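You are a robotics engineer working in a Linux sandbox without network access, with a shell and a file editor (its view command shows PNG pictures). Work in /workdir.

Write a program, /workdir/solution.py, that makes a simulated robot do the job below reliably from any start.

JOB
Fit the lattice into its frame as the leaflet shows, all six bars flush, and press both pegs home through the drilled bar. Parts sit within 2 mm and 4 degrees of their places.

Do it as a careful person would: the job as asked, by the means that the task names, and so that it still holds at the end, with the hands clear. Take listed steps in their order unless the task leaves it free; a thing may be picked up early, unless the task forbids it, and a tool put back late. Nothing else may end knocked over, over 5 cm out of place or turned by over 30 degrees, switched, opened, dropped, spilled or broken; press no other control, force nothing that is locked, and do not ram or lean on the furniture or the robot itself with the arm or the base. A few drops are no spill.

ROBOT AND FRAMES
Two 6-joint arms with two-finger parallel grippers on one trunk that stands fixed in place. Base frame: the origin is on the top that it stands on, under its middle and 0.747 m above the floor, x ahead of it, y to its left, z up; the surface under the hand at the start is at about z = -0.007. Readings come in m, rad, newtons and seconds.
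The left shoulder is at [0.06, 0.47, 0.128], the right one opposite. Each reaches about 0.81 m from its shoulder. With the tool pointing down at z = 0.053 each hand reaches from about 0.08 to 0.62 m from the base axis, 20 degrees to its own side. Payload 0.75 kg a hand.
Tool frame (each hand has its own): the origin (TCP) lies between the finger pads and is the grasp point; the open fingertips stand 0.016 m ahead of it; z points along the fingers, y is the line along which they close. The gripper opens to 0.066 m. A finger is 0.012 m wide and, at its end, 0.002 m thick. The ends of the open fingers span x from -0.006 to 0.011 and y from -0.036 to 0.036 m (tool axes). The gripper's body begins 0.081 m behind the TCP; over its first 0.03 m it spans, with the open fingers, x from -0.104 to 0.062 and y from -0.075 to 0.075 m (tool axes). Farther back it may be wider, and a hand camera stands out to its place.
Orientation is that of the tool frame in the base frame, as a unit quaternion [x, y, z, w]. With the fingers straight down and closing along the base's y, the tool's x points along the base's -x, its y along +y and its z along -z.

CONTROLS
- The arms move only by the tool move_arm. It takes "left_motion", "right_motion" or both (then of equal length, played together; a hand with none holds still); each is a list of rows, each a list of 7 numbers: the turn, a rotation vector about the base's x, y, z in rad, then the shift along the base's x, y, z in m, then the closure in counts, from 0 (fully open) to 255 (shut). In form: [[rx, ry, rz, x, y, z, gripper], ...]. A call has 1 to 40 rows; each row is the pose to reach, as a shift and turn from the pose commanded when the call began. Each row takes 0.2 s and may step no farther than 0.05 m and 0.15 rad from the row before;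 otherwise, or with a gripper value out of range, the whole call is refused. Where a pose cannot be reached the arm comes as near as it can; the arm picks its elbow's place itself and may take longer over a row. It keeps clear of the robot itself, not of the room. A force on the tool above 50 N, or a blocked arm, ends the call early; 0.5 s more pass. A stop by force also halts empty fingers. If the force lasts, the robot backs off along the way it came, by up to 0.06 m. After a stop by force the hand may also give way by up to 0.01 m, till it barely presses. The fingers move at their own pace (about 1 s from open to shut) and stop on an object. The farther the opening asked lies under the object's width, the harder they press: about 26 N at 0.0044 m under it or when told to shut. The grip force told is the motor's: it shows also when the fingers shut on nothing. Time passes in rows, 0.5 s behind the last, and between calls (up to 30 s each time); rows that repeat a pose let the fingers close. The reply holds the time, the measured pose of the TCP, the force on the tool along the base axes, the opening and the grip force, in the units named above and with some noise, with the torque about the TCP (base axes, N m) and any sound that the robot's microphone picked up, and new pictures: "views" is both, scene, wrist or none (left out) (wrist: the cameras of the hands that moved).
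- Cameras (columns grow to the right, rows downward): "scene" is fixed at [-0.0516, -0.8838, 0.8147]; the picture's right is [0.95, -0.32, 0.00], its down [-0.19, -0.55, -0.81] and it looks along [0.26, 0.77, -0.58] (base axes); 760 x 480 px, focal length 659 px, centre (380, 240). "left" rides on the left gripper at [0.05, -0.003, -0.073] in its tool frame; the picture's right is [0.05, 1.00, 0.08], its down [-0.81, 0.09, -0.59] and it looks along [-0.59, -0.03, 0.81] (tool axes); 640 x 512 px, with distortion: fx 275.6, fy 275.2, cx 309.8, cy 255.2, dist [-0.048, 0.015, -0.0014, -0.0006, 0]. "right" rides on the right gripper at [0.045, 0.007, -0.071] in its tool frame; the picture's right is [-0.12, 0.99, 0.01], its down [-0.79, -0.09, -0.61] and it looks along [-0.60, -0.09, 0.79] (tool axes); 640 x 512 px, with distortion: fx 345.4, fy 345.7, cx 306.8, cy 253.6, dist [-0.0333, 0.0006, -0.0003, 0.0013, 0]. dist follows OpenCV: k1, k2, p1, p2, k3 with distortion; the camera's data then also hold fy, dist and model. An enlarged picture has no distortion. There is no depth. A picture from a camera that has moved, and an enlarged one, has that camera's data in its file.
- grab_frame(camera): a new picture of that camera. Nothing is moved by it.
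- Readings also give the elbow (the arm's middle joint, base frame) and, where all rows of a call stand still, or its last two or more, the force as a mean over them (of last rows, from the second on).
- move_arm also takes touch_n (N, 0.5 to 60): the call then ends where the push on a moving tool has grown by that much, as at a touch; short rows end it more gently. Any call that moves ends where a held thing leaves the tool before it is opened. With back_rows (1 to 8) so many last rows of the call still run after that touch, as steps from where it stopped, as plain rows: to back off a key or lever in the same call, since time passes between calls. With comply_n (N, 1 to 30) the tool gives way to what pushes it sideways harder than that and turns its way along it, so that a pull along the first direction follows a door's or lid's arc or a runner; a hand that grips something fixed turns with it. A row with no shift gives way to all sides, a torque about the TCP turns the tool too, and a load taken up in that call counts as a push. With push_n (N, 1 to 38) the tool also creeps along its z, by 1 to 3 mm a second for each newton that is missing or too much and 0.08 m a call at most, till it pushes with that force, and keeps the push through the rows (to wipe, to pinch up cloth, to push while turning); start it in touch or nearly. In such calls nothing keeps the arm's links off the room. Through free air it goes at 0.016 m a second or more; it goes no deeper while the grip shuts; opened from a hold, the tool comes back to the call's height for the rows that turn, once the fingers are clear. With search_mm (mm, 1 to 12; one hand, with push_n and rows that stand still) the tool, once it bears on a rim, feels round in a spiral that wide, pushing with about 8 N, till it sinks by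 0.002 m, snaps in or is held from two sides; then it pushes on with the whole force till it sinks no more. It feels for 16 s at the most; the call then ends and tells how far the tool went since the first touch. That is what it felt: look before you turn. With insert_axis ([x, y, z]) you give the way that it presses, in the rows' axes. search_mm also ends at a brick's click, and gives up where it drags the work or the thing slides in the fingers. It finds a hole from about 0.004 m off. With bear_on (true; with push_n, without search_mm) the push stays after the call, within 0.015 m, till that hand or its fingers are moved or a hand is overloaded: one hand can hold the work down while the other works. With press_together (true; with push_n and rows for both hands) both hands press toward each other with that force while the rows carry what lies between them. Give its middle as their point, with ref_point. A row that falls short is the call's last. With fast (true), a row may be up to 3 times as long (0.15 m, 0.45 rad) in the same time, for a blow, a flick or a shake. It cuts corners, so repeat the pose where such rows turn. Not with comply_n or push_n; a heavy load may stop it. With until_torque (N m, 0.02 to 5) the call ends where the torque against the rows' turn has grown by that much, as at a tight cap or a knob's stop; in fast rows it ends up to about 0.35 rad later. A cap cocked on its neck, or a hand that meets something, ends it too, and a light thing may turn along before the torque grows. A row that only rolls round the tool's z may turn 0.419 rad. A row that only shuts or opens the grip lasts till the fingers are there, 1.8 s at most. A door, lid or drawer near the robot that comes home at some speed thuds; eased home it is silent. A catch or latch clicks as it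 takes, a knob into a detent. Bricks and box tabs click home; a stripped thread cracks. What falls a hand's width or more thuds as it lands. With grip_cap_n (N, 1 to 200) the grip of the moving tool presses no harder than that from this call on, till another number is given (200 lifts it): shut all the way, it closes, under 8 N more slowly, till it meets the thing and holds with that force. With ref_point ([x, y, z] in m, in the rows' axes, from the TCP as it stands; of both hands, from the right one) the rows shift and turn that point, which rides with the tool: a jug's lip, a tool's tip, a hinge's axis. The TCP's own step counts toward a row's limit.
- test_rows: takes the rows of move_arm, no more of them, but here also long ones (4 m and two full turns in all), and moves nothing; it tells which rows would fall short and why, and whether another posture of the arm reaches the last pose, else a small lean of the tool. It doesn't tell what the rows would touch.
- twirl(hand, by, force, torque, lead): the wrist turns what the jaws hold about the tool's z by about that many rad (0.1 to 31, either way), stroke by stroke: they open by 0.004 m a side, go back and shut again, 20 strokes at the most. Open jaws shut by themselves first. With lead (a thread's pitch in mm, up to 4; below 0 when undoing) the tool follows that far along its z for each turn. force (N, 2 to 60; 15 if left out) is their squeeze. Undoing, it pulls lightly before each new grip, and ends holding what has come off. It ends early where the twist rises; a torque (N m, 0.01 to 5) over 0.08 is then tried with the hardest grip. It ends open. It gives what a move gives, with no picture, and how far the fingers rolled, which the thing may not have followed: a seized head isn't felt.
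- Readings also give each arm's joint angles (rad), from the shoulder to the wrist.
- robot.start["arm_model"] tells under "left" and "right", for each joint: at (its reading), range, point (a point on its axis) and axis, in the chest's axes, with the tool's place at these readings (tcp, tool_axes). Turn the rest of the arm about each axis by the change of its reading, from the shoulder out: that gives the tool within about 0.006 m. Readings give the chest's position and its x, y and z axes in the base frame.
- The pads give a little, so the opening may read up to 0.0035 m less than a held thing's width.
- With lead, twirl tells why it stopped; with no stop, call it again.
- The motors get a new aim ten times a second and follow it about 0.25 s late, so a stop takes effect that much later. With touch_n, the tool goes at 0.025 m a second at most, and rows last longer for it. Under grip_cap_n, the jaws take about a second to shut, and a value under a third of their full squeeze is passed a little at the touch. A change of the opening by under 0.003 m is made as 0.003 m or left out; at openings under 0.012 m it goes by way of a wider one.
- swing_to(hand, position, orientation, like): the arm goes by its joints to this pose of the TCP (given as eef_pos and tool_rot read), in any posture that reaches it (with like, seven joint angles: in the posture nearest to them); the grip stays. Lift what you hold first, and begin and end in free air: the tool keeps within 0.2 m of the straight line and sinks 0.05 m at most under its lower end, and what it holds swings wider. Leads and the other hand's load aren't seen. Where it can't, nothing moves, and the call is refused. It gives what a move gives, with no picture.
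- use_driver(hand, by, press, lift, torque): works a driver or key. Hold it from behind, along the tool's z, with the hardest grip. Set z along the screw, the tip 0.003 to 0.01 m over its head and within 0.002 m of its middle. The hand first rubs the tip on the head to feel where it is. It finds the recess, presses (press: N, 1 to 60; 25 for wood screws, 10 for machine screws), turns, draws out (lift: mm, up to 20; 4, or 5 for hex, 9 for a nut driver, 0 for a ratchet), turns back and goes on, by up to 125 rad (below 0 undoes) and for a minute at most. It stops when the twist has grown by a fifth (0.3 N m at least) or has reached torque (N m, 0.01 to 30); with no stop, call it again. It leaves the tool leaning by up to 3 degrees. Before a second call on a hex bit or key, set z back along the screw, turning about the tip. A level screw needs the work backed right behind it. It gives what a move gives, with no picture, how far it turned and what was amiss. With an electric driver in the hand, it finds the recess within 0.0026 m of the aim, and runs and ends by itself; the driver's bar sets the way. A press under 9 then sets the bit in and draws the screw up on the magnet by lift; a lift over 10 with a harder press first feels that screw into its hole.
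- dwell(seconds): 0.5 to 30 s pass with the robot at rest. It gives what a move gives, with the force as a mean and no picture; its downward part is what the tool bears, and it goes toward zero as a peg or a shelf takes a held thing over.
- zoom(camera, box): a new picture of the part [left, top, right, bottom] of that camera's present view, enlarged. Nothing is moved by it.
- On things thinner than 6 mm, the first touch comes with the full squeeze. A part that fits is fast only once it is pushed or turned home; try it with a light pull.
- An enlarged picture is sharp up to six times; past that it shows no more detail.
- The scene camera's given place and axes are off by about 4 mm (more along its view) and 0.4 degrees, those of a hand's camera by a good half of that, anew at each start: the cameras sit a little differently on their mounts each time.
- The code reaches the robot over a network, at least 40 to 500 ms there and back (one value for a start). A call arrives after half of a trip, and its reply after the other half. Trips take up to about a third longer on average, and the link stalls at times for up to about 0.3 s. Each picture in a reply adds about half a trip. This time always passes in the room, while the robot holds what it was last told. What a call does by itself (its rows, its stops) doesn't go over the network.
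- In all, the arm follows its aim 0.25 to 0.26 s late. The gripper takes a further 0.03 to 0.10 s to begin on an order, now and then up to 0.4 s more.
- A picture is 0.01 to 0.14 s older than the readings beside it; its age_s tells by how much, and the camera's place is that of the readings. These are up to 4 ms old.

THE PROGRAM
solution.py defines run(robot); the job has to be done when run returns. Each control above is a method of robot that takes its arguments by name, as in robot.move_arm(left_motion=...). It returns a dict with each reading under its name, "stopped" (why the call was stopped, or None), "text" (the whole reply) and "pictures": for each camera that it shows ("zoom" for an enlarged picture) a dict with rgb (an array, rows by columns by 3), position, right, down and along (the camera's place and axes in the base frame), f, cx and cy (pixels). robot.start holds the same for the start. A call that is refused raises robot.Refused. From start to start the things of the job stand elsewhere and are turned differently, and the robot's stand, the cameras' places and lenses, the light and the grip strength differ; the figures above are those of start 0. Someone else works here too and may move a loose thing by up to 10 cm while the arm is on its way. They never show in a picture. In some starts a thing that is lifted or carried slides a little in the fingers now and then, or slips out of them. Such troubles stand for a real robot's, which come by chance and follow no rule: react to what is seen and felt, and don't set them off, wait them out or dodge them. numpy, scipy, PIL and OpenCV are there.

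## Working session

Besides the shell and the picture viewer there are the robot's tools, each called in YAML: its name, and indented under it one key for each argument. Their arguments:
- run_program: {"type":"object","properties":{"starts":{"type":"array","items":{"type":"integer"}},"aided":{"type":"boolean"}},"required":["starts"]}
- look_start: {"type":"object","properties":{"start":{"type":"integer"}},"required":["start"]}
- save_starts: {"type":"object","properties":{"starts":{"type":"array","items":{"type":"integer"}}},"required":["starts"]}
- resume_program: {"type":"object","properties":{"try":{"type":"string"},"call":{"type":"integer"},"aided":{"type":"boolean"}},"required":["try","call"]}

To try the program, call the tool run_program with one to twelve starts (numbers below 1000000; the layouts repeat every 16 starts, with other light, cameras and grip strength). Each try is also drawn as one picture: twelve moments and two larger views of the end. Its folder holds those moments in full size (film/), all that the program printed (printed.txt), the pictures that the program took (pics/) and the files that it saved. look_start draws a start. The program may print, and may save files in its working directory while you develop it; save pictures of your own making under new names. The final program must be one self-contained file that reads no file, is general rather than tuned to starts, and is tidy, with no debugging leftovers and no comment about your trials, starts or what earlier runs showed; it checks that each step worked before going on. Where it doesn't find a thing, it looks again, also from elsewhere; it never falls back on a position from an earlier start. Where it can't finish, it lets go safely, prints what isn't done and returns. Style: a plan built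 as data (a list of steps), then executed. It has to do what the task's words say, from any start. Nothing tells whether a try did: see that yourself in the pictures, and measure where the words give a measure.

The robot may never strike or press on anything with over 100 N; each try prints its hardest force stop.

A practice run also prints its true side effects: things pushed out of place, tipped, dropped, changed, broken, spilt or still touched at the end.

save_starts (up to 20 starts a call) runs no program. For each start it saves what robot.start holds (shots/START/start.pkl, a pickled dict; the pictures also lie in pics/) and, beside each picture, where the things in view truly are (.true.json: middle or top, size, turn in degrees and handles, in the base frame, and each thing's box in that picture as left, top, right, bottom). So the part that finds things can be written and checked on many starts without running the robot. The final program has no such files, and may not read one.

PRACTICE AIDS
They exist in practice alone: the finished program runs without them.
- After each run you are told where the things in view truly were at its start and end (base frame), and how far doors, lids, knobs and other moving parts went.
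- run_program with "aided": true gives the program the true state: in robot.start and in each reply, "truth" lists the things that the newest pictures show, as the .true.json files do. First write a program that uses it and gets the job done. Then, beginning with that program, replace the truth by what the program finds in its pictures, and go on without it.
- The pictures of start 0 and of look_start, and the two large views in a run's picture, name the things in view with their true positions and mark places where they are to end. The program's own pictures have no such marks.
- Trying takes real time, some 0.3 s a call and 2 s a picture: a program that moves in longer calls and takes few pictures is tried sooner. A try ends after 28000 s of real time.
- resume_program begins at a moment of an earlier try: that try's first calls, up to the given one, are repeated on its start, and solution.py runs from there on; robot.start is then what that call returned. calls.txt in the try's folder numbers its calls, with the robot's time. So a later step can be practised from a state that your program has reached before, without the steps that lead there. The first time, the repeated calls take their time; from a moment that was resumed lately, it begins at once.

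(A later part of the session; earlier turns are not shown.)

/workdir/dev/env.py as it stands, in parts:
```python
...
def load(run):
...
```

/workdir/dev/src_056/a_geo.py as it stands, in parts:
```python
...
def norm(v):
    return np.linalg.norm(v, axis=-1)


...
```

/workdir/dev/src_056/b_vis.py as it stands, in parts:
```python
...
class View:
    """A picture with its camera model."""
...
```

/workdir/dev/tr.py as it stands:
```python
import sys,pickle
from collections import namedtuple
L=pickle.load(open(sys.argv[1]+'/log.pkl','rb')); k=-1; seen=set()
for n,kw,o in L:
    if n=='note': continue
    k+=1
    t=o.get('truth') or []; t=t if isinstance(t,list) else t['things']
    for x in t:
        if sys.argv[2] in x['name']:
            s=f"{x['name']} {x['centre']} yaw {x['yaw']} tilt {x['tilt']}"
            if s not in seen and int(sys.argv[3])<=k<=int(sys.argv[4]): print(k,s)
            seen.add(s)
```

```bash
cd /workdir && cp solution.py dev/final_060.py; rm -rf dev/src_060; cp -r src dev/src_060; ls runs/060_start182/ runs/060_start182/film; ls runs/060_start182/pics | grep png | tr '\n' ' ' | cut -c1-3000; cat dev/mont.py
```

```text
runs/060_start182/:
calls.txt
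film
film.png
pics
printed.txt
solution.py

runs/060_start182/film:
00_0s.png
01_44s.png
02_84s.png
03_132s.png
04_187s.png
05_265s.png
06_371s.png
07_515s.png
08_711s.png
09_858s.png
10_1014s.png
11_1125s.png
000_left.png 000_right.png 000_scene.png 002_left.png 004_left.png 005_left.png 006_left.png 008_left.png 009_left.png 011_left.png 013_left.png 015_left.png 019_right.png 020_right.png 022_right.png 023_right.png 024_right.png 026_right.png 028_right.png 030_right.png 032_right.png 036_left.png 037_left.png 045_left.png 052_left.png 054_left.png 059_left.png 060_left.png 062_left.png 068_left.png 075_left.png 080_left.png 081_left.png 082_left.png 088_left.png 093_left.png 098_left.png 099_left.png 100_left.png 106_left.png 114_left.png 119_left.png 121_right.png 122_right.png 124_right.png 125_right.png 130_right.png 138_right.png 143_right.png 144_right.png 145_right.png 151_left.png 152_left.png 153_left.png 154_left.png 155_left.png 158_right.png 159_right.png 160_right.png 161_right.png 162_right.png 163_right.png 165_right.png 181_left.png 182_left.png 187_left.png 193_left.png 197_left.png 199_left.png 200_left.png 205_left.png 206_left.png 211_left.png 212_left.png 223_left.png 225_left.png 233_left.png 234_left.png 240_left.png 241_left.png 245_left.png 246_left.png 248_left.png 256_left.png 258_left.png 270_left.png 271_left.png 272_left.png 273_left.png 274_left.png 276_right.png 277_right.png 278_right.png 280_right.png 281_right.png 283_left.png 284_left.png 285_left.png 286_left.png 287_left.png 288_left.png 290_left.png 291_left.png 292_left.png 294_right.png 295_right.png 296_right.png 297_right.png 298_right.png 300_left.png 301_left.png 302_left.png 303_left.png 305_left.png 306_left.png 307_left.png 308_left.png 310_left.png 314_left.png 316_left.png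 317_left.png 318_left.png 319_left.png 321_right.png 322_right.png 323_right.png 324_right.png 325_right.png 327_left.png 328_left.png 329_left.png 330_left.png 331_left.png 333_left.png 334_left.png 335_left.png 336_left.png 338_right.png 339_right.png 340_right.png 341_right.png 342_right.png 344_left.png 345_left.png 346_left.png 347_left.png 348_left.png 350_left.png 351_left.png 352_left.png 353_left.png 354_left.png 355_left.png 356_left.png 357_left.png 359_right.png 360_right.png 361_right.png 362_right.png 363_right.png 365_left.png 366_left.png 368_left.png 369_left.png 370_left.png 371_left.png 372_left.png 373_left.png 374_left.png 375_left.png 376_left.png 377_left.png 378_left.png 380_right.png 382_right.png 383_right.png 384_right.png 385_right.png 387_left.png 388_left.png 389_left.png 390_left.png 391_left.png 392_left.png 393_left.png 394_left.png 398_left.png 408_left.png 409_left.png 410_left.png 411_left.png 412_left.png 414_right.png 415_right.png 416_right.png 417_right.png 418_right.png 421_left.png 422_left.png 423_left.png 424_left.png 425_left.png 427_right.png 428_right.png 429_right.png 430_right.png 431_right.png 433_left.png 434_left.png 435_left.png 436_left.png 
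import sys
from PIL import Image, ImageDraw
def mont(fs,out,cols=3,w=512):
    ims=[Image.open(f).convert('RGB') if isinstance(f,str) else Image.fromarray(f) for f in fs]
    h=max(int(i.height*w/i.width) for i in ims)
    M=Image.new('RGB',(cols*w,h*((len(ims)+cols-1)//cols)))
    for j,i in enumerate(ims):
        t=i.resize((w,int(i.height*w/i.width)),Image.LANCZOS)
        if isinstance(fs[j],str): ImageDraw.Draw(t).text((3,3),fs[j].split('/')[-1],fill=(255,255,0))
        M.paste(t,(w*(j%cols),h*(j//cols)))
    M.save(out)
if __name__=='__main__': mont(sys.argv[4:],sys.argv[1],int(sys.argv[2]),int(sys.argv[3]))
```

View /workdir/runs/060_start182/film.png

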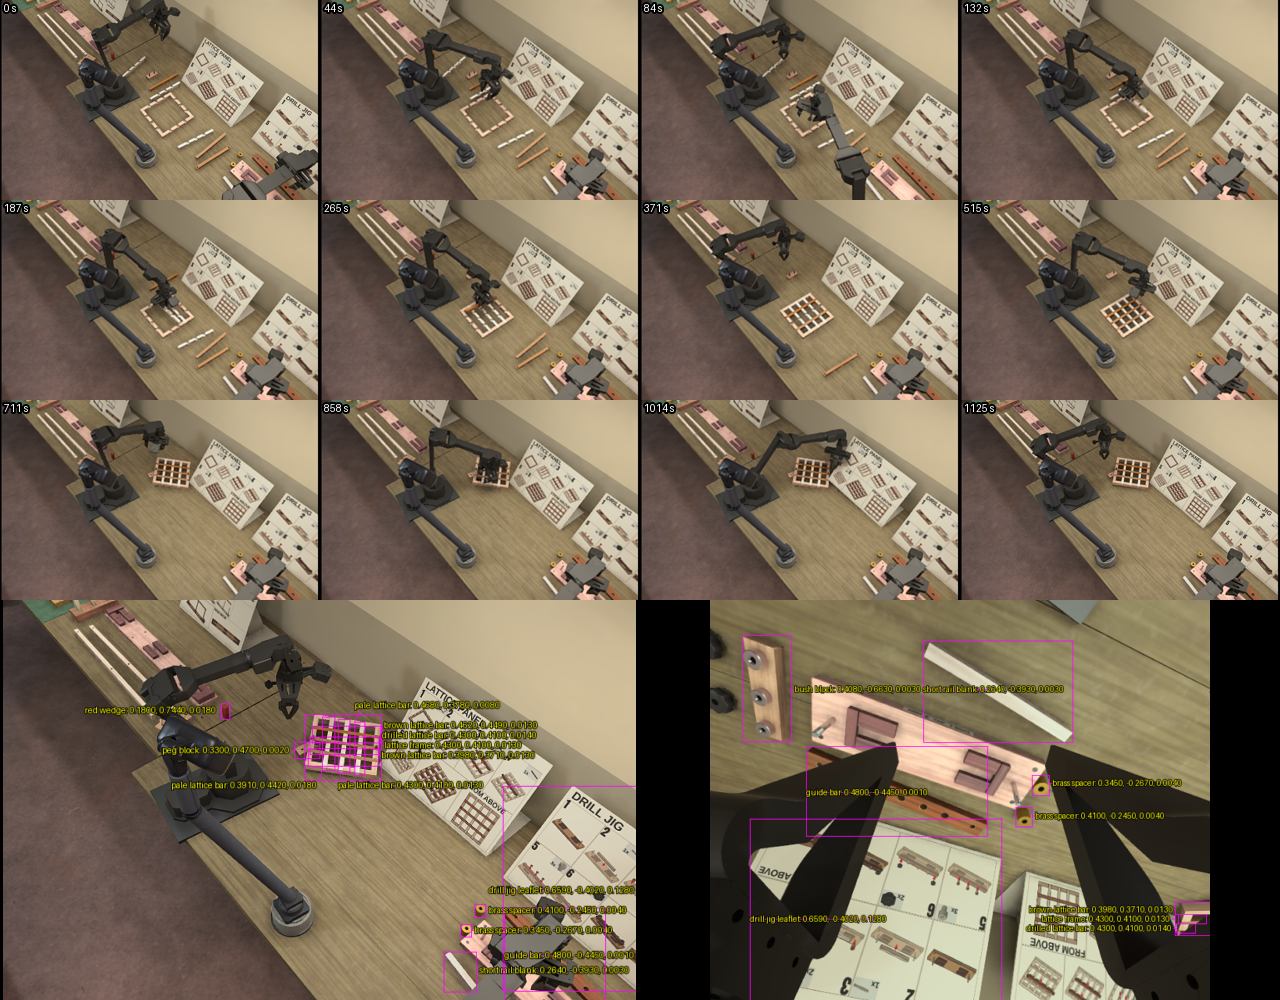

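```bash
cd /workdir && P=runs/060_start182/pics; python3 dev/mont.py v/m.png 3 520 $P/246_left.png $P/248_left.png $P/256_left.png $P/258_left.png $P/270_left.png $P/272_left.png; for i in 241 245 246 248 256 258; do python3 -c "
import json; d=json.load(open('$P/${i}_left.json')); print($i,{k:v for k,v in d.items() if k in('position','pos','along','age_s')})"; done; sed -n 208,245p runs/060_start182/calls.txt | tr '\n' ';' | sed 's/ s move_arm//g'
```

```text
241 {'position': [0.0613, 0.2009, 0.1183], 'along': [0.786, -0.3633, -0.5002], 'age_s': 0.025}
245 {'position': [0.0595, 0.2017, 0.0905], 'along': [0.7861, -0.3566, -0.5047], 'age_s': 0.051}
246 {'position': [0.0598, 0.202, 0.0837], 'along': [0.7866, -0.361, -0.5009], 'age_s': 0.05}
248 {'position': [0.056, 0.2043, 0.0974], 'along': [0.8173, -0.3754, -0.4373], 'age_s': 0.024}
256 {'position': [0.0614, 0.1996, 0.0721], 'along': [0.7983, -0.388, -0.4606], 'age_s': 0.033}
258 {'position': [0.0789, 0.1899, 0.1167], 'along': [0.6293, -0.2291, -0.7426], 'age_s': 0.054}
208 573.5;209 575.2;210 576.8;211 578.7;212 580.5;213 582.4;214 586.9;215 589.3;216 594.6;217 596.7;218 598.4;219 603.6;220 605.5;221 606.9;222 608.2;223 611.0;224 611.9;225 613.1;226 614.7;227 619.2;228 621.4;229 623.5;230 625.6;231 627.8;232 630.8;233 634.0;234 636.1;235 638.3;236 640.4;237 642.6;238 648.9;239 651.2;240 653.8;241 656.6;242 659.3;243 671.8;244 674.0;245 676.1;
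```

View /workdir/v/m.png

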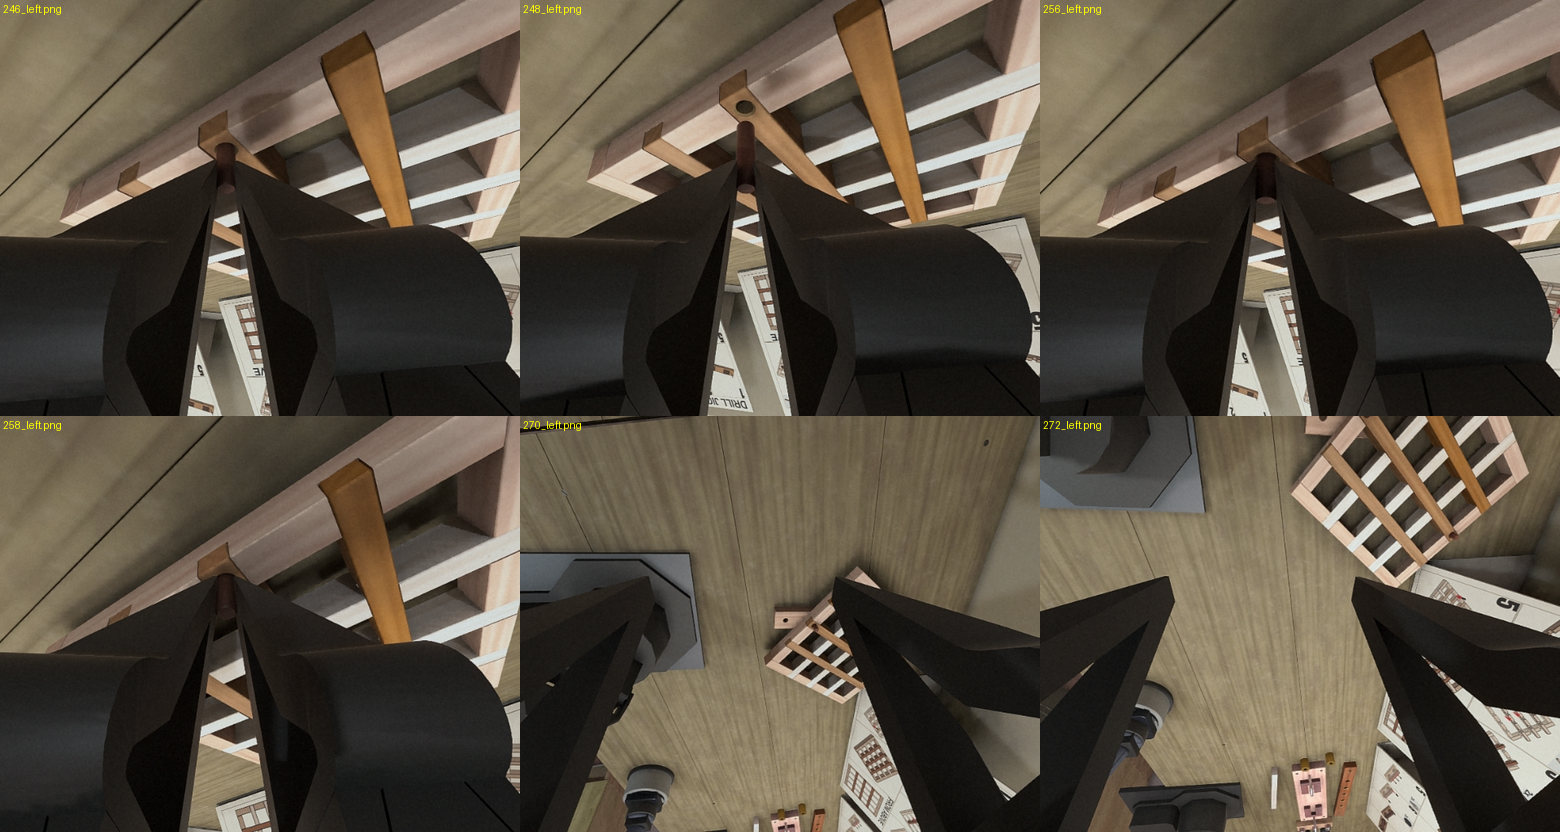

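```bash
cd /workdir && sh dev/build.sh; sed -n 121,168p src/b_vis.py; sed -n 196,276p src/b_vis.py
```

```text
class Dowel:
    """A dark cylinder along its z axis."""

    def __init__(self, radius, length):
        self.half = np.array([radius, radius, length / 2])

    def edges(self, T, view):
        radius, _, half = self.half
        eye = apply(inv(T), view.pose[:3, 3])
        rows = [[[0, s * radius, z], [0, 0, 1], [0, -s, 0]]
                for s in (-1, 1) for z in np.linspace(-0.85, 0.85, 14) * half]
        for end, a in itertools.product((-1, 1), np.linspace(-1, 1, 14)):
            x, y = np.cos(a) * np.sign(half - end * eye[2]), np.sin(a)
            rows.append([[radius * x, radius * y, end * (half - 0.0004)], [-y, x, 0], [0, 0, -end]])
        facing = T @ flat(0, 0, 0, np.arctan2(eye[1], eye[0]))
        points, along, inward = np.array(rows).transpose(1, 0, 2) @ facing[:3, :3].T
        return points + T[:3, 3], along, inward, np.tile(-LIGHT, (len(points), 1))

    def contrast(self, middles, axes, views):
        """For each middle and axis, how steadily a dowel there looks browner than what lies beside and beyond it."""
        radius, _, half = self.half
        total, weights = 0, 0.3
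        for view in views:
            rays = unit(view.pose[:3, 3] - middles)
            across = unit(np.cross(axes, rays))
            beyond = radius * np.cross(rays, across)
            along = half * axes + beyond * np.abs((axes * rays).sum(1, keepdims=True))
            basis = np.stack([along, radius * across, beyond], 1)
            uv = view.project(middles[:, None, None, None] + DOWEL_PROBES @ basis[:, None, None])
            inner, outer = np.moveaxis(np.log(view.sample(uv) + 12) @ BROWN, 1, 0)
            weight = view.shows(uv).mean((1, 2, 3)) > 0.4
            total, weights = total + weight * np.tanh((inner - outer).min(1) / 0.06).mean(1), weights + weight
        return total / weights

    def search(self, point, views):
        """Where a dowel shows best, lying any way near this point: (contrast, pose)."""
        random = np.random.default_rng(0)
        middles, axes = random.normal(point, 0.004, (1500, 3)), unit(random.normal(size=(1500, 3)))
        for scatter in (0.002, 0.0015, 0.001, 0.0006, 0):
            contrast = self.contrast(middles, axes, views)
            best = np.repeat(np.argsort(-contrast)[:10], 40)
            middles = random.normal(middles[best], scatter)
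            axes = unit(random.normal(axes[best], scatter / self.half[2]))
        x, y, z = axes[0] * np.sign(axes[0, 2])
        return contrast.max(), pose(turn([0, 0, np.arctan2(y, x)]) @ turn([0, np.arccos(z), 0]), middles[0])



def edge_hits(view, uv, tangent, normal, tint, reach):
    """The three strongest colour steps across each edge point: offsets in pixels, and strengths."""
    step = 0.5 if reach < 8 else 1.0
    s = np.arange(-np.ceil(reach) - 2, np.ceil(reach) + 2.01, step)
    line = uv[:, None] + s[:, None] * normal[:, None]
    profile = view.sample(line[:, :, None] + np.linspace(-1, 1, 5)[:, None] * tangent[:, None, None]).mean(2)
    x = np.arange(-2, 2.01, step)
    kernel = x * np.exp(-x * x)
    slope = cv2.filter2D(profile, -1, kernel[None] / (kernel @ x), borderType=cv2.BORDER_REPLICATE)
    size = np.sqrt((slope * slope).mean(2) + 2 * slope.var(2))
    fitting = ((slope / (profile + 12) * tint[:, None]).sum(2) >= 0) & view.shows(line + 2 * normal[:, None])
    a, b, c = size[:, :-2], size[:, 1:-1], size[:, 2:]
    peaks = np.where((b > a) & (b >= c) & (b > 2.5) & (np.abs(s[1:-1]) <= reach) & fitting[:, 1:-1], b, 0)
    offsets = s[1:-1] + step * 0.5 * (a - c) / np.minimum(a - 2 * b + c, -1e-6)
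    best = np.argsort(-peaks, 1)[:, :3]
    strength = np.take_along_axis(peaks, best, 1)
    strength *= strength > 0.25 * strength[:, :1]
    return np.where(strength > 0, np.take_along_axis(offsets, best, 1), 0), strength


def edge_evidence(shape, T, view, others, reach, tinted):
    """For each edge point in view: its motion with the pose, nearby hits, and its search range."""
    points, along, inward, tint = shape.edges(T, view)
    uv = view.project(points)
    keep = ((uv > 2) & (uv < view.size - 3)).all(1)
    for other, place in others:
        keep &= ~other.hides(place, view, points + 0.0004 * (unit(view.pose[:3, 3] - points) - inward) - [0, 0, 0.0008])
    if keep.sum() < 3:
        return None
    points, along, inward, tint, uv = [x[keep] for x in (points, along, inward, tint, uv)]
    tangent = view.project(points + 0.0009 * along) - uv
    normal = unit(tangent[:, ::-1] * [1, -1])
    normal *= np.sign(((view.project(points + 0.001 * inward) - uv) * normal).sum(1) + 1e-9)[:, None]
    motion = np.stack([((view.project(points + 1e-5 * e) - uv) * normal).sum(1) / 1e-5 for e in np.eye(3)], 1)
    ranges = np.maximum(reach * norm(motion), 1.8)
    offsets, strength = edge_hits(view, uv, tangent, normal, tint * tinted, np.percentile(ranges, 80))
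    motion = np.c_[motion, np.cross(points - T[:3, 3], motion)]
    return motion, offsets, strength / (strength + 6), ranges, view.shows(uv + 2 * normal)


def fit(shape, T, views, spread, others=(), reach=0.004, tinted=True):
    """Lays the shape's edges onto the pictures' edges.

    spread is how far the pose may be off, in the shape's own axes; others are the (shape, pose)
    pairs that may cover it. The support is the share of its visible edge points that were found.
    """
    first, axes = T, np.kron(np.eye(2), T[:3, :3])
    prior = axes @ np.diag(np.asarray(spread, float) ** -2) @ axes.T
    for width in [w for w in (0.008, 0.008, 0.006, 0.004, 0.003, 0.002, 0.001, 0.001) if w <= reach]:
        evidence = [e for e in (edge_evidence(shape, T, view, others, width, tinted) for view in views) if e]
        if not evidence:
            return Fit(T, 0.0, 0, np.linalg.inv(prior))
        motion, offsets, trust, ranges, shown = [np.concatenate(x) for x in zip(*evidence)]
        step, pull, index = np.zeros(6), prior @ gap(first, T), np.arange(len(motion))
        for share in (0.6, 0.5, 0.4, 0.3, 0.3, 0.3):
            sigma = share * ranges
            likely = trust * np.exp(-0.5 * ((offsets - (motion @ step)[:, None]) / sigma[:, None]) ** 2)
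            weight = likely.max(1) / (2 * sigma) ** 2
            information = motion.T @ (motion * weight[:, None]) + prior
            step = np.linalg.solve(information, motion.T @ (weight * offsets[index, likely.argmax(1)]) + pull)
        T = nudged(T, step)
    found = likely.max(1) > 0.1
    return Fit(T, found.sum() / max((shown | found).sum(), 8), found.sum(), np.linalg.inv(information))


def merit(found):
    return found.support * min(1, found.count / 30)


def lengthwise(T, span):
    """Poses along T's length, up to span either way, the nearest first."""
    return [T @ flat(x, 0, 0) for x in sorted(np.arange(-span, span + 0.001, 0.005).round(3), key=abs)]


def fit_along(shape, T, views, spread, others=(), span=0.025):
    """The best of several fits along the shape's length, where its long edges give no hold."""
    T = fit(shape, T, views, spread, others, reach=0.006).pose
    return max((fit(shape, S, views, spread, others, reach=0.003) for S in lengthwise(T, span)), key=merit)
```

run_program:
  starts: [182]
  aided: true

```text
start 182: the program ran to its end; ended at 1088 s after 430 calls; force stops 0; side effects: none; picture: runs/061_start182/film.png
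truly, at the start (base frame, m): lattice frame middle [0.234, 0.168, 0.003], turned -176.0 degrees; pale lattice bar middle [0.319, 0.313, 0.003], turned 4.0 degrees; pale lattice bar middle [0.257, 0.59, 0.003], turned 20.0 degrees; pale lattice bar middle [0.277, -0.05, 0.003], turned 176.0 degrees; brown lattice bar middle [0.321, -0.124, 0.003], turned 8.0 degrees; drilled lattice bar middle [0.287, -0.183, 0.003], turned -180.0 degrees; brown lattice bar middle [0.349, 0.379, 0.003], turned 4.0 degrees; dark peg middle [0.298, 0.467, 0.018], turned 22.0 degrees; dark peg middle [0.335, 0.47, 0.018], turned 69.0 degrees; guide bar middle [0.48, -0.445, 0.001], turned -88.0 degrees; short rail blank middle [0.264, -0.393, 0.003], turned -90.0 degrees; bush block middle [0.408, -0.663, 0.003], turned 7.0 degrees; brass spacer middle [0.345, -0.267, 0.004], turned -131.0 degrees; drill jig leaflet middle [0.659, -0.402, 0.128], turned -82.0 degrees; brass spacer middle [0.41, -0.245, 0.004], turned -46.0 degrees; peg block middle [0.317, 0.469, 0.002], turned 4.0 degrees
truly, at the end (base frame, m): lattice frame middle [0.219, 0.19, 0.003], turned -179.0 degrees; pale lattice bar middle [0.219, 0.19, 0.003], turned -89.0 degrees; pale lattice bar middle [0.27, 0.191, 0.003], turned -89.0 degrees; pale lattice bar middle [0.169, 0.189, 0.003], turned 91.0 degrees; brown lattice bar middle [0.221, 0.139, 0.003], turned 1.0 degrees; drilled lattice bar middle [0.219, 0.19, 0.003], turned -179.0 degrees; brown lattice bar middle [0.218, 0.24, 0.003], turned 1.0 degrees; dark peg middle [0.12, 0.177, 0.017], turned -169.0 degrees; short rail blank middle [0.264, -0.393, 0.003], turned -90.0 degrees; peg block middle [0.321, 0.471, 0.002], turned 3.0 degrees; brass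 spacer middle [0.345, -0.267, 0.004], turned -131.0 degrees; guide bar middle [0.48, -0.445, 0.001], turned -88.0 degrees; brass spacer middle [0.41, -0.245, 0.004], turned -46.0 degrees; bush block middle [0.408, -0.663, 0.003], turned 7.0 degrees; red wedge middle [0.18, 0.744, 0.018], turned -75.0 degrees; drill jig leaflet middle [0.659, -0.402, 0.128], turned -82.0 degrees
Trying to set the second peg: the frame is not where it was
Trying to press the second peg home: the frame is not where it was
Trying to press the second peg home: the peg is not home
Trying to press the second peg home: the peg is not home
Trying to press the second peg home: the peg is not home
Trying to press the second peg home: the peg is not home
Trying to press the second peg home: the peg is not home
Trying to press the second peg home: the peg is not home
Trying to press the second peg home: the peg is not home
Trying to press the second peg home: the peg is not home
Not done: press the second peg home; check that all bars are flush
```

```bash
cd /workdir && R=runs/061_start182; grep -v '^\[\|candidate\| way \|holes' $R/trace.txt | awk '/plan peg/{c++} c>=1' | sed 's/\[\[.*//' | cut -c1-110 | head -100 | grep -v ' above \| bear '; python3 dev/tr.py $R 'dark peg' 195 300 | grep -v '\[0.3' | head -30; python3 dev/tr.py $R 'frame' 195 300
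```

```text
139 plan peg left 0.18 18.0 [-1.4,-17.1]
140 block 1.00/78 [-1.7,2.4,1.,-0.5,-0.4,3.3]
140 peg 0.74/25 [0.3,-0.2,-0.,-0.1,0.2,-0.1]
141 block 0.86/77 [-0.8,0.3,-0.4,0.4,-3.4,5.5]
141 peg 0.97/33 [0.1,0.2,0.1,-1.2,0.6,0.]
143 grasp [0.6,0.6,0.9,-1.2,-3.3,1.5]
144 width 5.6
146 frame 1.00/117 [-0.9,0.1,-0.1,0.2,-0.,1.4]
146 held 0.95/53 [0.1,-0.2,0.3,-9.7,-8.3,0.]
147 held 0.93/52 [-0.2,0.,0.2,2.1,-4.1,0.]
147 frame 1.00/134 [0.1,0.1,-0.,0.,-0.2,-0.1]
148 over [-0.1,-0.3,8.2]
149 over [-1.,-0.2,4.8]
150 over [-0.59,0.3,1.86]
151 in [0.6,0.4,-9.1] [0.8,0.1,4.6] 
151 held 0.91/31 [1.8,0.3,0.2,10.6,-158.1,-0.4]
151 seen [4.8,-0.4,-8.7]
152 in [6.1,-1.6,-13.6] [-0.5,1.9,13.8] 
152 held 0.93/26 [0.3,-0.,-1.7,4.9,86.7,-0.4]
152 seen [5.4,-1.2,-15.4]
160 plan press left 0.78 0.0
161 frame 0.82/676 [0.7,0.7,0.7,-1.4,1.3,7.3]
161 dark 0.45
161 peg 0.96/27 [-0.,0.6,6.4,-44.4,-9.1,-0.3]
162 frame 0.82/469 [0.4,-0.,0.3,0.7,-0.5,0.1]
167 pressed [0.,0.,-2.8] [0.9,-0.6,12.3] True
168 plan peg left 1.06 26.0 [-0.1,-31.6]
169 block 1.00/78 [0.,0.1,0.2,-0.8,-0.8,-5.6]
169 peg 0.88/30 [0.2,0.3,0.2,-1.6,1.4,0.]
170 block 0.95/55 [-0.3,0.,-1.3,-0.2,0.7,-2.4]
170 peg 1.00/34 [0.1,-0.,0.2,-0.1,0.8,-0.]
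172 grasp [-2.9,1.4,-2.2,6.6,14.1,-4.8]
173 grasp [1.4,-0.1,0.5,-2.1,-2.4,7.6]
174 width 5.6
176 frame 0.85/524 [-1.6,2.6,-2.6,2.5,-1.6,0.7]
176 held 1.00/56 [-0.8,-0.,1.2,0.9,15.3,-0.]
177 held 1.00/56 [-0.1,0.1,0.,0.9,1.2,0.]
177 frame 0.90/495 [0.1,0.1,-0.2,-0.3,0.9,0.]
178 over [0.,-0.5,7.5]
179 over [-0.1,1.2,3.9]
180 over [-0.1,1.1,3.6]
181 over [-1.,-1.7,2.7]
182 over [0.45,-0.01,1.61]
183 in [0.8,-0.4,-8.] [0.2,-0.8,4.1] 
183 held 0.83/30 [1.6,-0.1,0.2,3.5,-157.6,0.6]
183 seen [4.2,-2.5,-7.6]
184 in [5.1,-3.6,-13.9] [1.7,0.9,12.4] 
184 held 0.89/50 [-1.7,0.3,15.6,-5.7,263.3,-0.6]
184 seen [-1.99,0.75,1.12]
186 held 0.95/53 [1.2,-0.2,-6.5,-14.6,-28.2,0.]
186 frame 0.37/428 [0.3,0.1,5.2,-1.7,7.6,-0.3]
186 TROUBLE the frame is not where it was
210 refound 0.87/3319 [-11.2,2.1,3.4,-2.4,-1.3,20.2]
215 lost [1.59,1.58,1.57,1.44] [339.,472.1,20.2] 4.0
215 plan lost 4.3 left -10.0 [0.14,-0.04,-0.99] [np.float64(4.3), np.float64(inf)] [0.12,0.16,0.01]
218 lost [1.57,1.56,1.43,1.35] [338.6,472.1,19.3] 5.0
218 plan lost 4.76 left -10.0 [0.12,-0.04,-0.99] [np.float64(4.8)] [0.12,0.16,0.01]
221 peg 0.89/34 [0.1,0.,0.7,-1.1,5.5,0.]
223 grasp [-0.5,-0.6,-0.3,-0.6,0.4,3.8]
224 width 5.6
227 frame 0.96/290 [0.5,1.2,-2.,0.8,-0.6,0.3]
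227 held 0.96/54 [-0.1,-0.1,-0.8,-4.5,-1.6,-0.]
228 held 0.89/50 [0.2,0.,-0.5,-1.,1.,-0.]
228 frame 0.88/429 [0.2,0.2,0.2,-0.6,-0.9,1.1]
229 over [0.2,-1.,8.]
230 over [0.1,0.,5.2]
231 over [-0.,-0.2,2.7]
232 in [0.7,-3.4,-3.8] [0.3,-0.3,11.2] 
232 held 0.97/39 [0.4,0.,-0.4,-3.7,-2.,-0.]
232 seen [0.8,-3.9,-4.2]
233 in [0.4,-3.5,-15.7] [0.2,-2.4,8.5] 
233 held 1.00/28 [0.4,-0.,0.5,0.4,3.3,-0.]
233 seen [0.4,-3.8,-15.2]
241 plan press left 0.0 0.0
242 frame 0.44/182 [-4.7,6.5,-0.4,-0.6,0.9,-82.4]
242 TROUBLE the frame is not where it was
253 refound 0.92/3421 [-4.,19.1,1.4,3.2,-2.4,-84.]
253 plan press left 0.4 0.0
255 frame 0.93/234 [0.8,1.2,-2.2,-2.7,-3.2,-0.3]
255 dark 0.09
255 peg 0.79/30 [-1.3,-0.2,16.2,11.5,-78.4,-0.2]
256 frame 0.95/366 [0.1,0.5,0.1,0.4,0.5,0.6]
226 dark peg [0.183, 0.251, 0.075] yaw -75.0 tilt 3
227 dark peg [0.124, 0.161, 0.079] yaw -139.0 tilt 5
228 dark peg [0.124, 0.161, 0.051] yaw -139.0 tilt 4
229 dark peg [0.124, 0.16, 0.04] yaw -139.0 tilt 3
230 dark peg [0.124, 0.161, 0.037] yaw -139.0 tilt 4
231 dark peg [0.124, 0.161, 0.035] yaw -139.0 tilt 4
232 dark peg [0.124, 0.159, 0.029] yaw -141.0 tilt 11
233 dark peg [0.122, 0.166, 0.022] yaw -158.0 tilt 49
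234 dark peg [0.122, 0.167, 0.021] yaw -160.0 tilt 54
235 dark peg [0.122, 0.17, 0.02] yaw -163.0 tilt 64
236 dark peg [0.121, 0.174, 0.019] yaw -164.0 tilt 71
237 dark peg [0.12, 0.175, 0.019] yaw -167.0 tilt 78
238 dark peg [0.12, 0.176, 0.018] yaw -168.0 tilt 85
239 dark peg [0.12, 0.177, 0.018] yaw -168.0 tilt 85
240 dark peg [0.12, 0.177, 0.017] yaw -169.0 tilt 90
233 lattice frame [0.222, 0.18, 0.003] yaw -177.0 tilt 0
234 lattice frame [0.222, 0.181, 0.003] yaw -177.0 tilt 0
235 lattice frame [0.221, 0.184, 0.003] yaw -177.0 tilt 0
236 lattice frame [0.22, 0.187, 0.003] yaw -178.0 tilt 0
237 lattice frame [0.22, 0.189, 0.003] yaw -178.0 tilt 0
238 lattice frame [0.219, 0.19, 0.003] yaw -179.0 tilt 0
```

```bash
cd /workdir && sed -n 278,297p src/b_vis.py; sed -n 15,58p src/b_vis.py | grep -A6 "def sample\|def __init__"; cat > dev/t45.py <<'E'
from env import *
import env
env.say=lambda *a:None
out=[]
for run in sys.argv[2:]:
    try: job,V=load(run)
    except Exception as e: continue
    calls=[o for n,kw,o in job.log if n!='note']
    for i,v in enumerate(V):
        for n in v.notes:
            if n['tag']=='in' and len(n['args'])==5:
                foot,force,hold,frame,mouth=n['args']
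                t=calls[v.call].get('truth') or []; t=t if isinstance(t,list) else t['things']
                P=[x for x in t if 'dark peg' in x['name'] and norm(np.array(x['centre'])[:2]-mouth[:2])<0.04]
                seen=[m['args'][0] for m in v.notes if m['tag']=='seen']
                stage=2 if any(m['tag']=='in' for m in V[i-1].notes) else 1
                w=View.__new__(View); w.__dict__={k:x for k,x in v.__dict__.items() if k not in('arm','notes')}; w.rgb=w.rgb.astype(np.float16)
                out.append(dict(run=run[5:],call=v.call,stage=stage,foot=foot,force=force,hold=hold,frame=frame,mouth=mouth,view=w,L=job.L,tilt=min(P[0]['tilt'],180-P[0]['tilt']) if P else -1,seen=seen[0] if seen else None))
pickle.dump(out,open(sys.argv[1],'wb'))
E
mkdir -p /tmp/ins; for r in $(grep -l ' in \[.*\[\[' runs/*/trace.txt | xargs -n1 dirname); do echo $r; done | xargs -P3 -I{} sh -c 'python3 dev/t45.py /tmp/ins/$(basename {}).pkl {}'; ls /tmp/ins | wc -l; du -sh /tmp/ins
```

```text
def darkness(views, point, radius, cover=None):
    """How much darker a spot on a level face is than the wood round it: near 1 for a hole."""
    ring = np.array([[np.cos(a), np.sin(a), 0] for a in np.arange(8) * np.pi / 4]) * radius
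    values = []
    for view in views:
        uv = view.project(point + np.array([0.4 * ring, 1.6 * ring]))
        steep = unit(view.pose[:3, 3] - point)[2] > 0.75
        if steep and view.shows(uv[1]).all() and not (cover and cover[0].hides(cover[1], view, point[None])[0]):
            inner, outer = np.median(view.sample(uv)[..., 0], axis=1)
            values.append(1 - inner / max(inner, outer, 1))
    return np.mean(values) if values else 0.0


def brownness(points, views):
    """How red and dark these points look."""
    pixels = [(view, view.project(points)) for view in views]
    colours = np.concatenate([view.sample(uv)[view.shows(uv)] for view, uv in pixels])
    return np.median(np.log(colours + 12) @ BROWN) if len(colours) else -np.inf


    def __init__(self, picture):
        self.rgb = np.asarray(picture['rgb'])[..., :3].astype(np.float32)
        axes = np.column_stack([picture['right'], picture['down'], picture['along']])
        self.pose = pose(Rotation.from_matrix(axes).as_matrix(), picture['position'])
        self.focal = np.array([picture['f'], picture.get('fy', picture['f'])])
        self.centre = np.array([picture['cx'], picture['cy']]) - 0.5
        self.dist = np.asarray(picture.get('dist', np.zeros(5)), float)
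--
    def sample(self, uv, image=None):
        image = self.rgb if image is None else image
        where = uv.reshape(len(uv), -1, 2).astype(np.float32)
        values = cv2.remap(image, where, None, cv2.INTER_LINEAR, borderMode=cv2.BORDER_REPLICATE)
        return values.reshape(uv.shape[:-1] + image.shape[2:])

    def shows(self, uv):
50
570M	/tmp/ins
```

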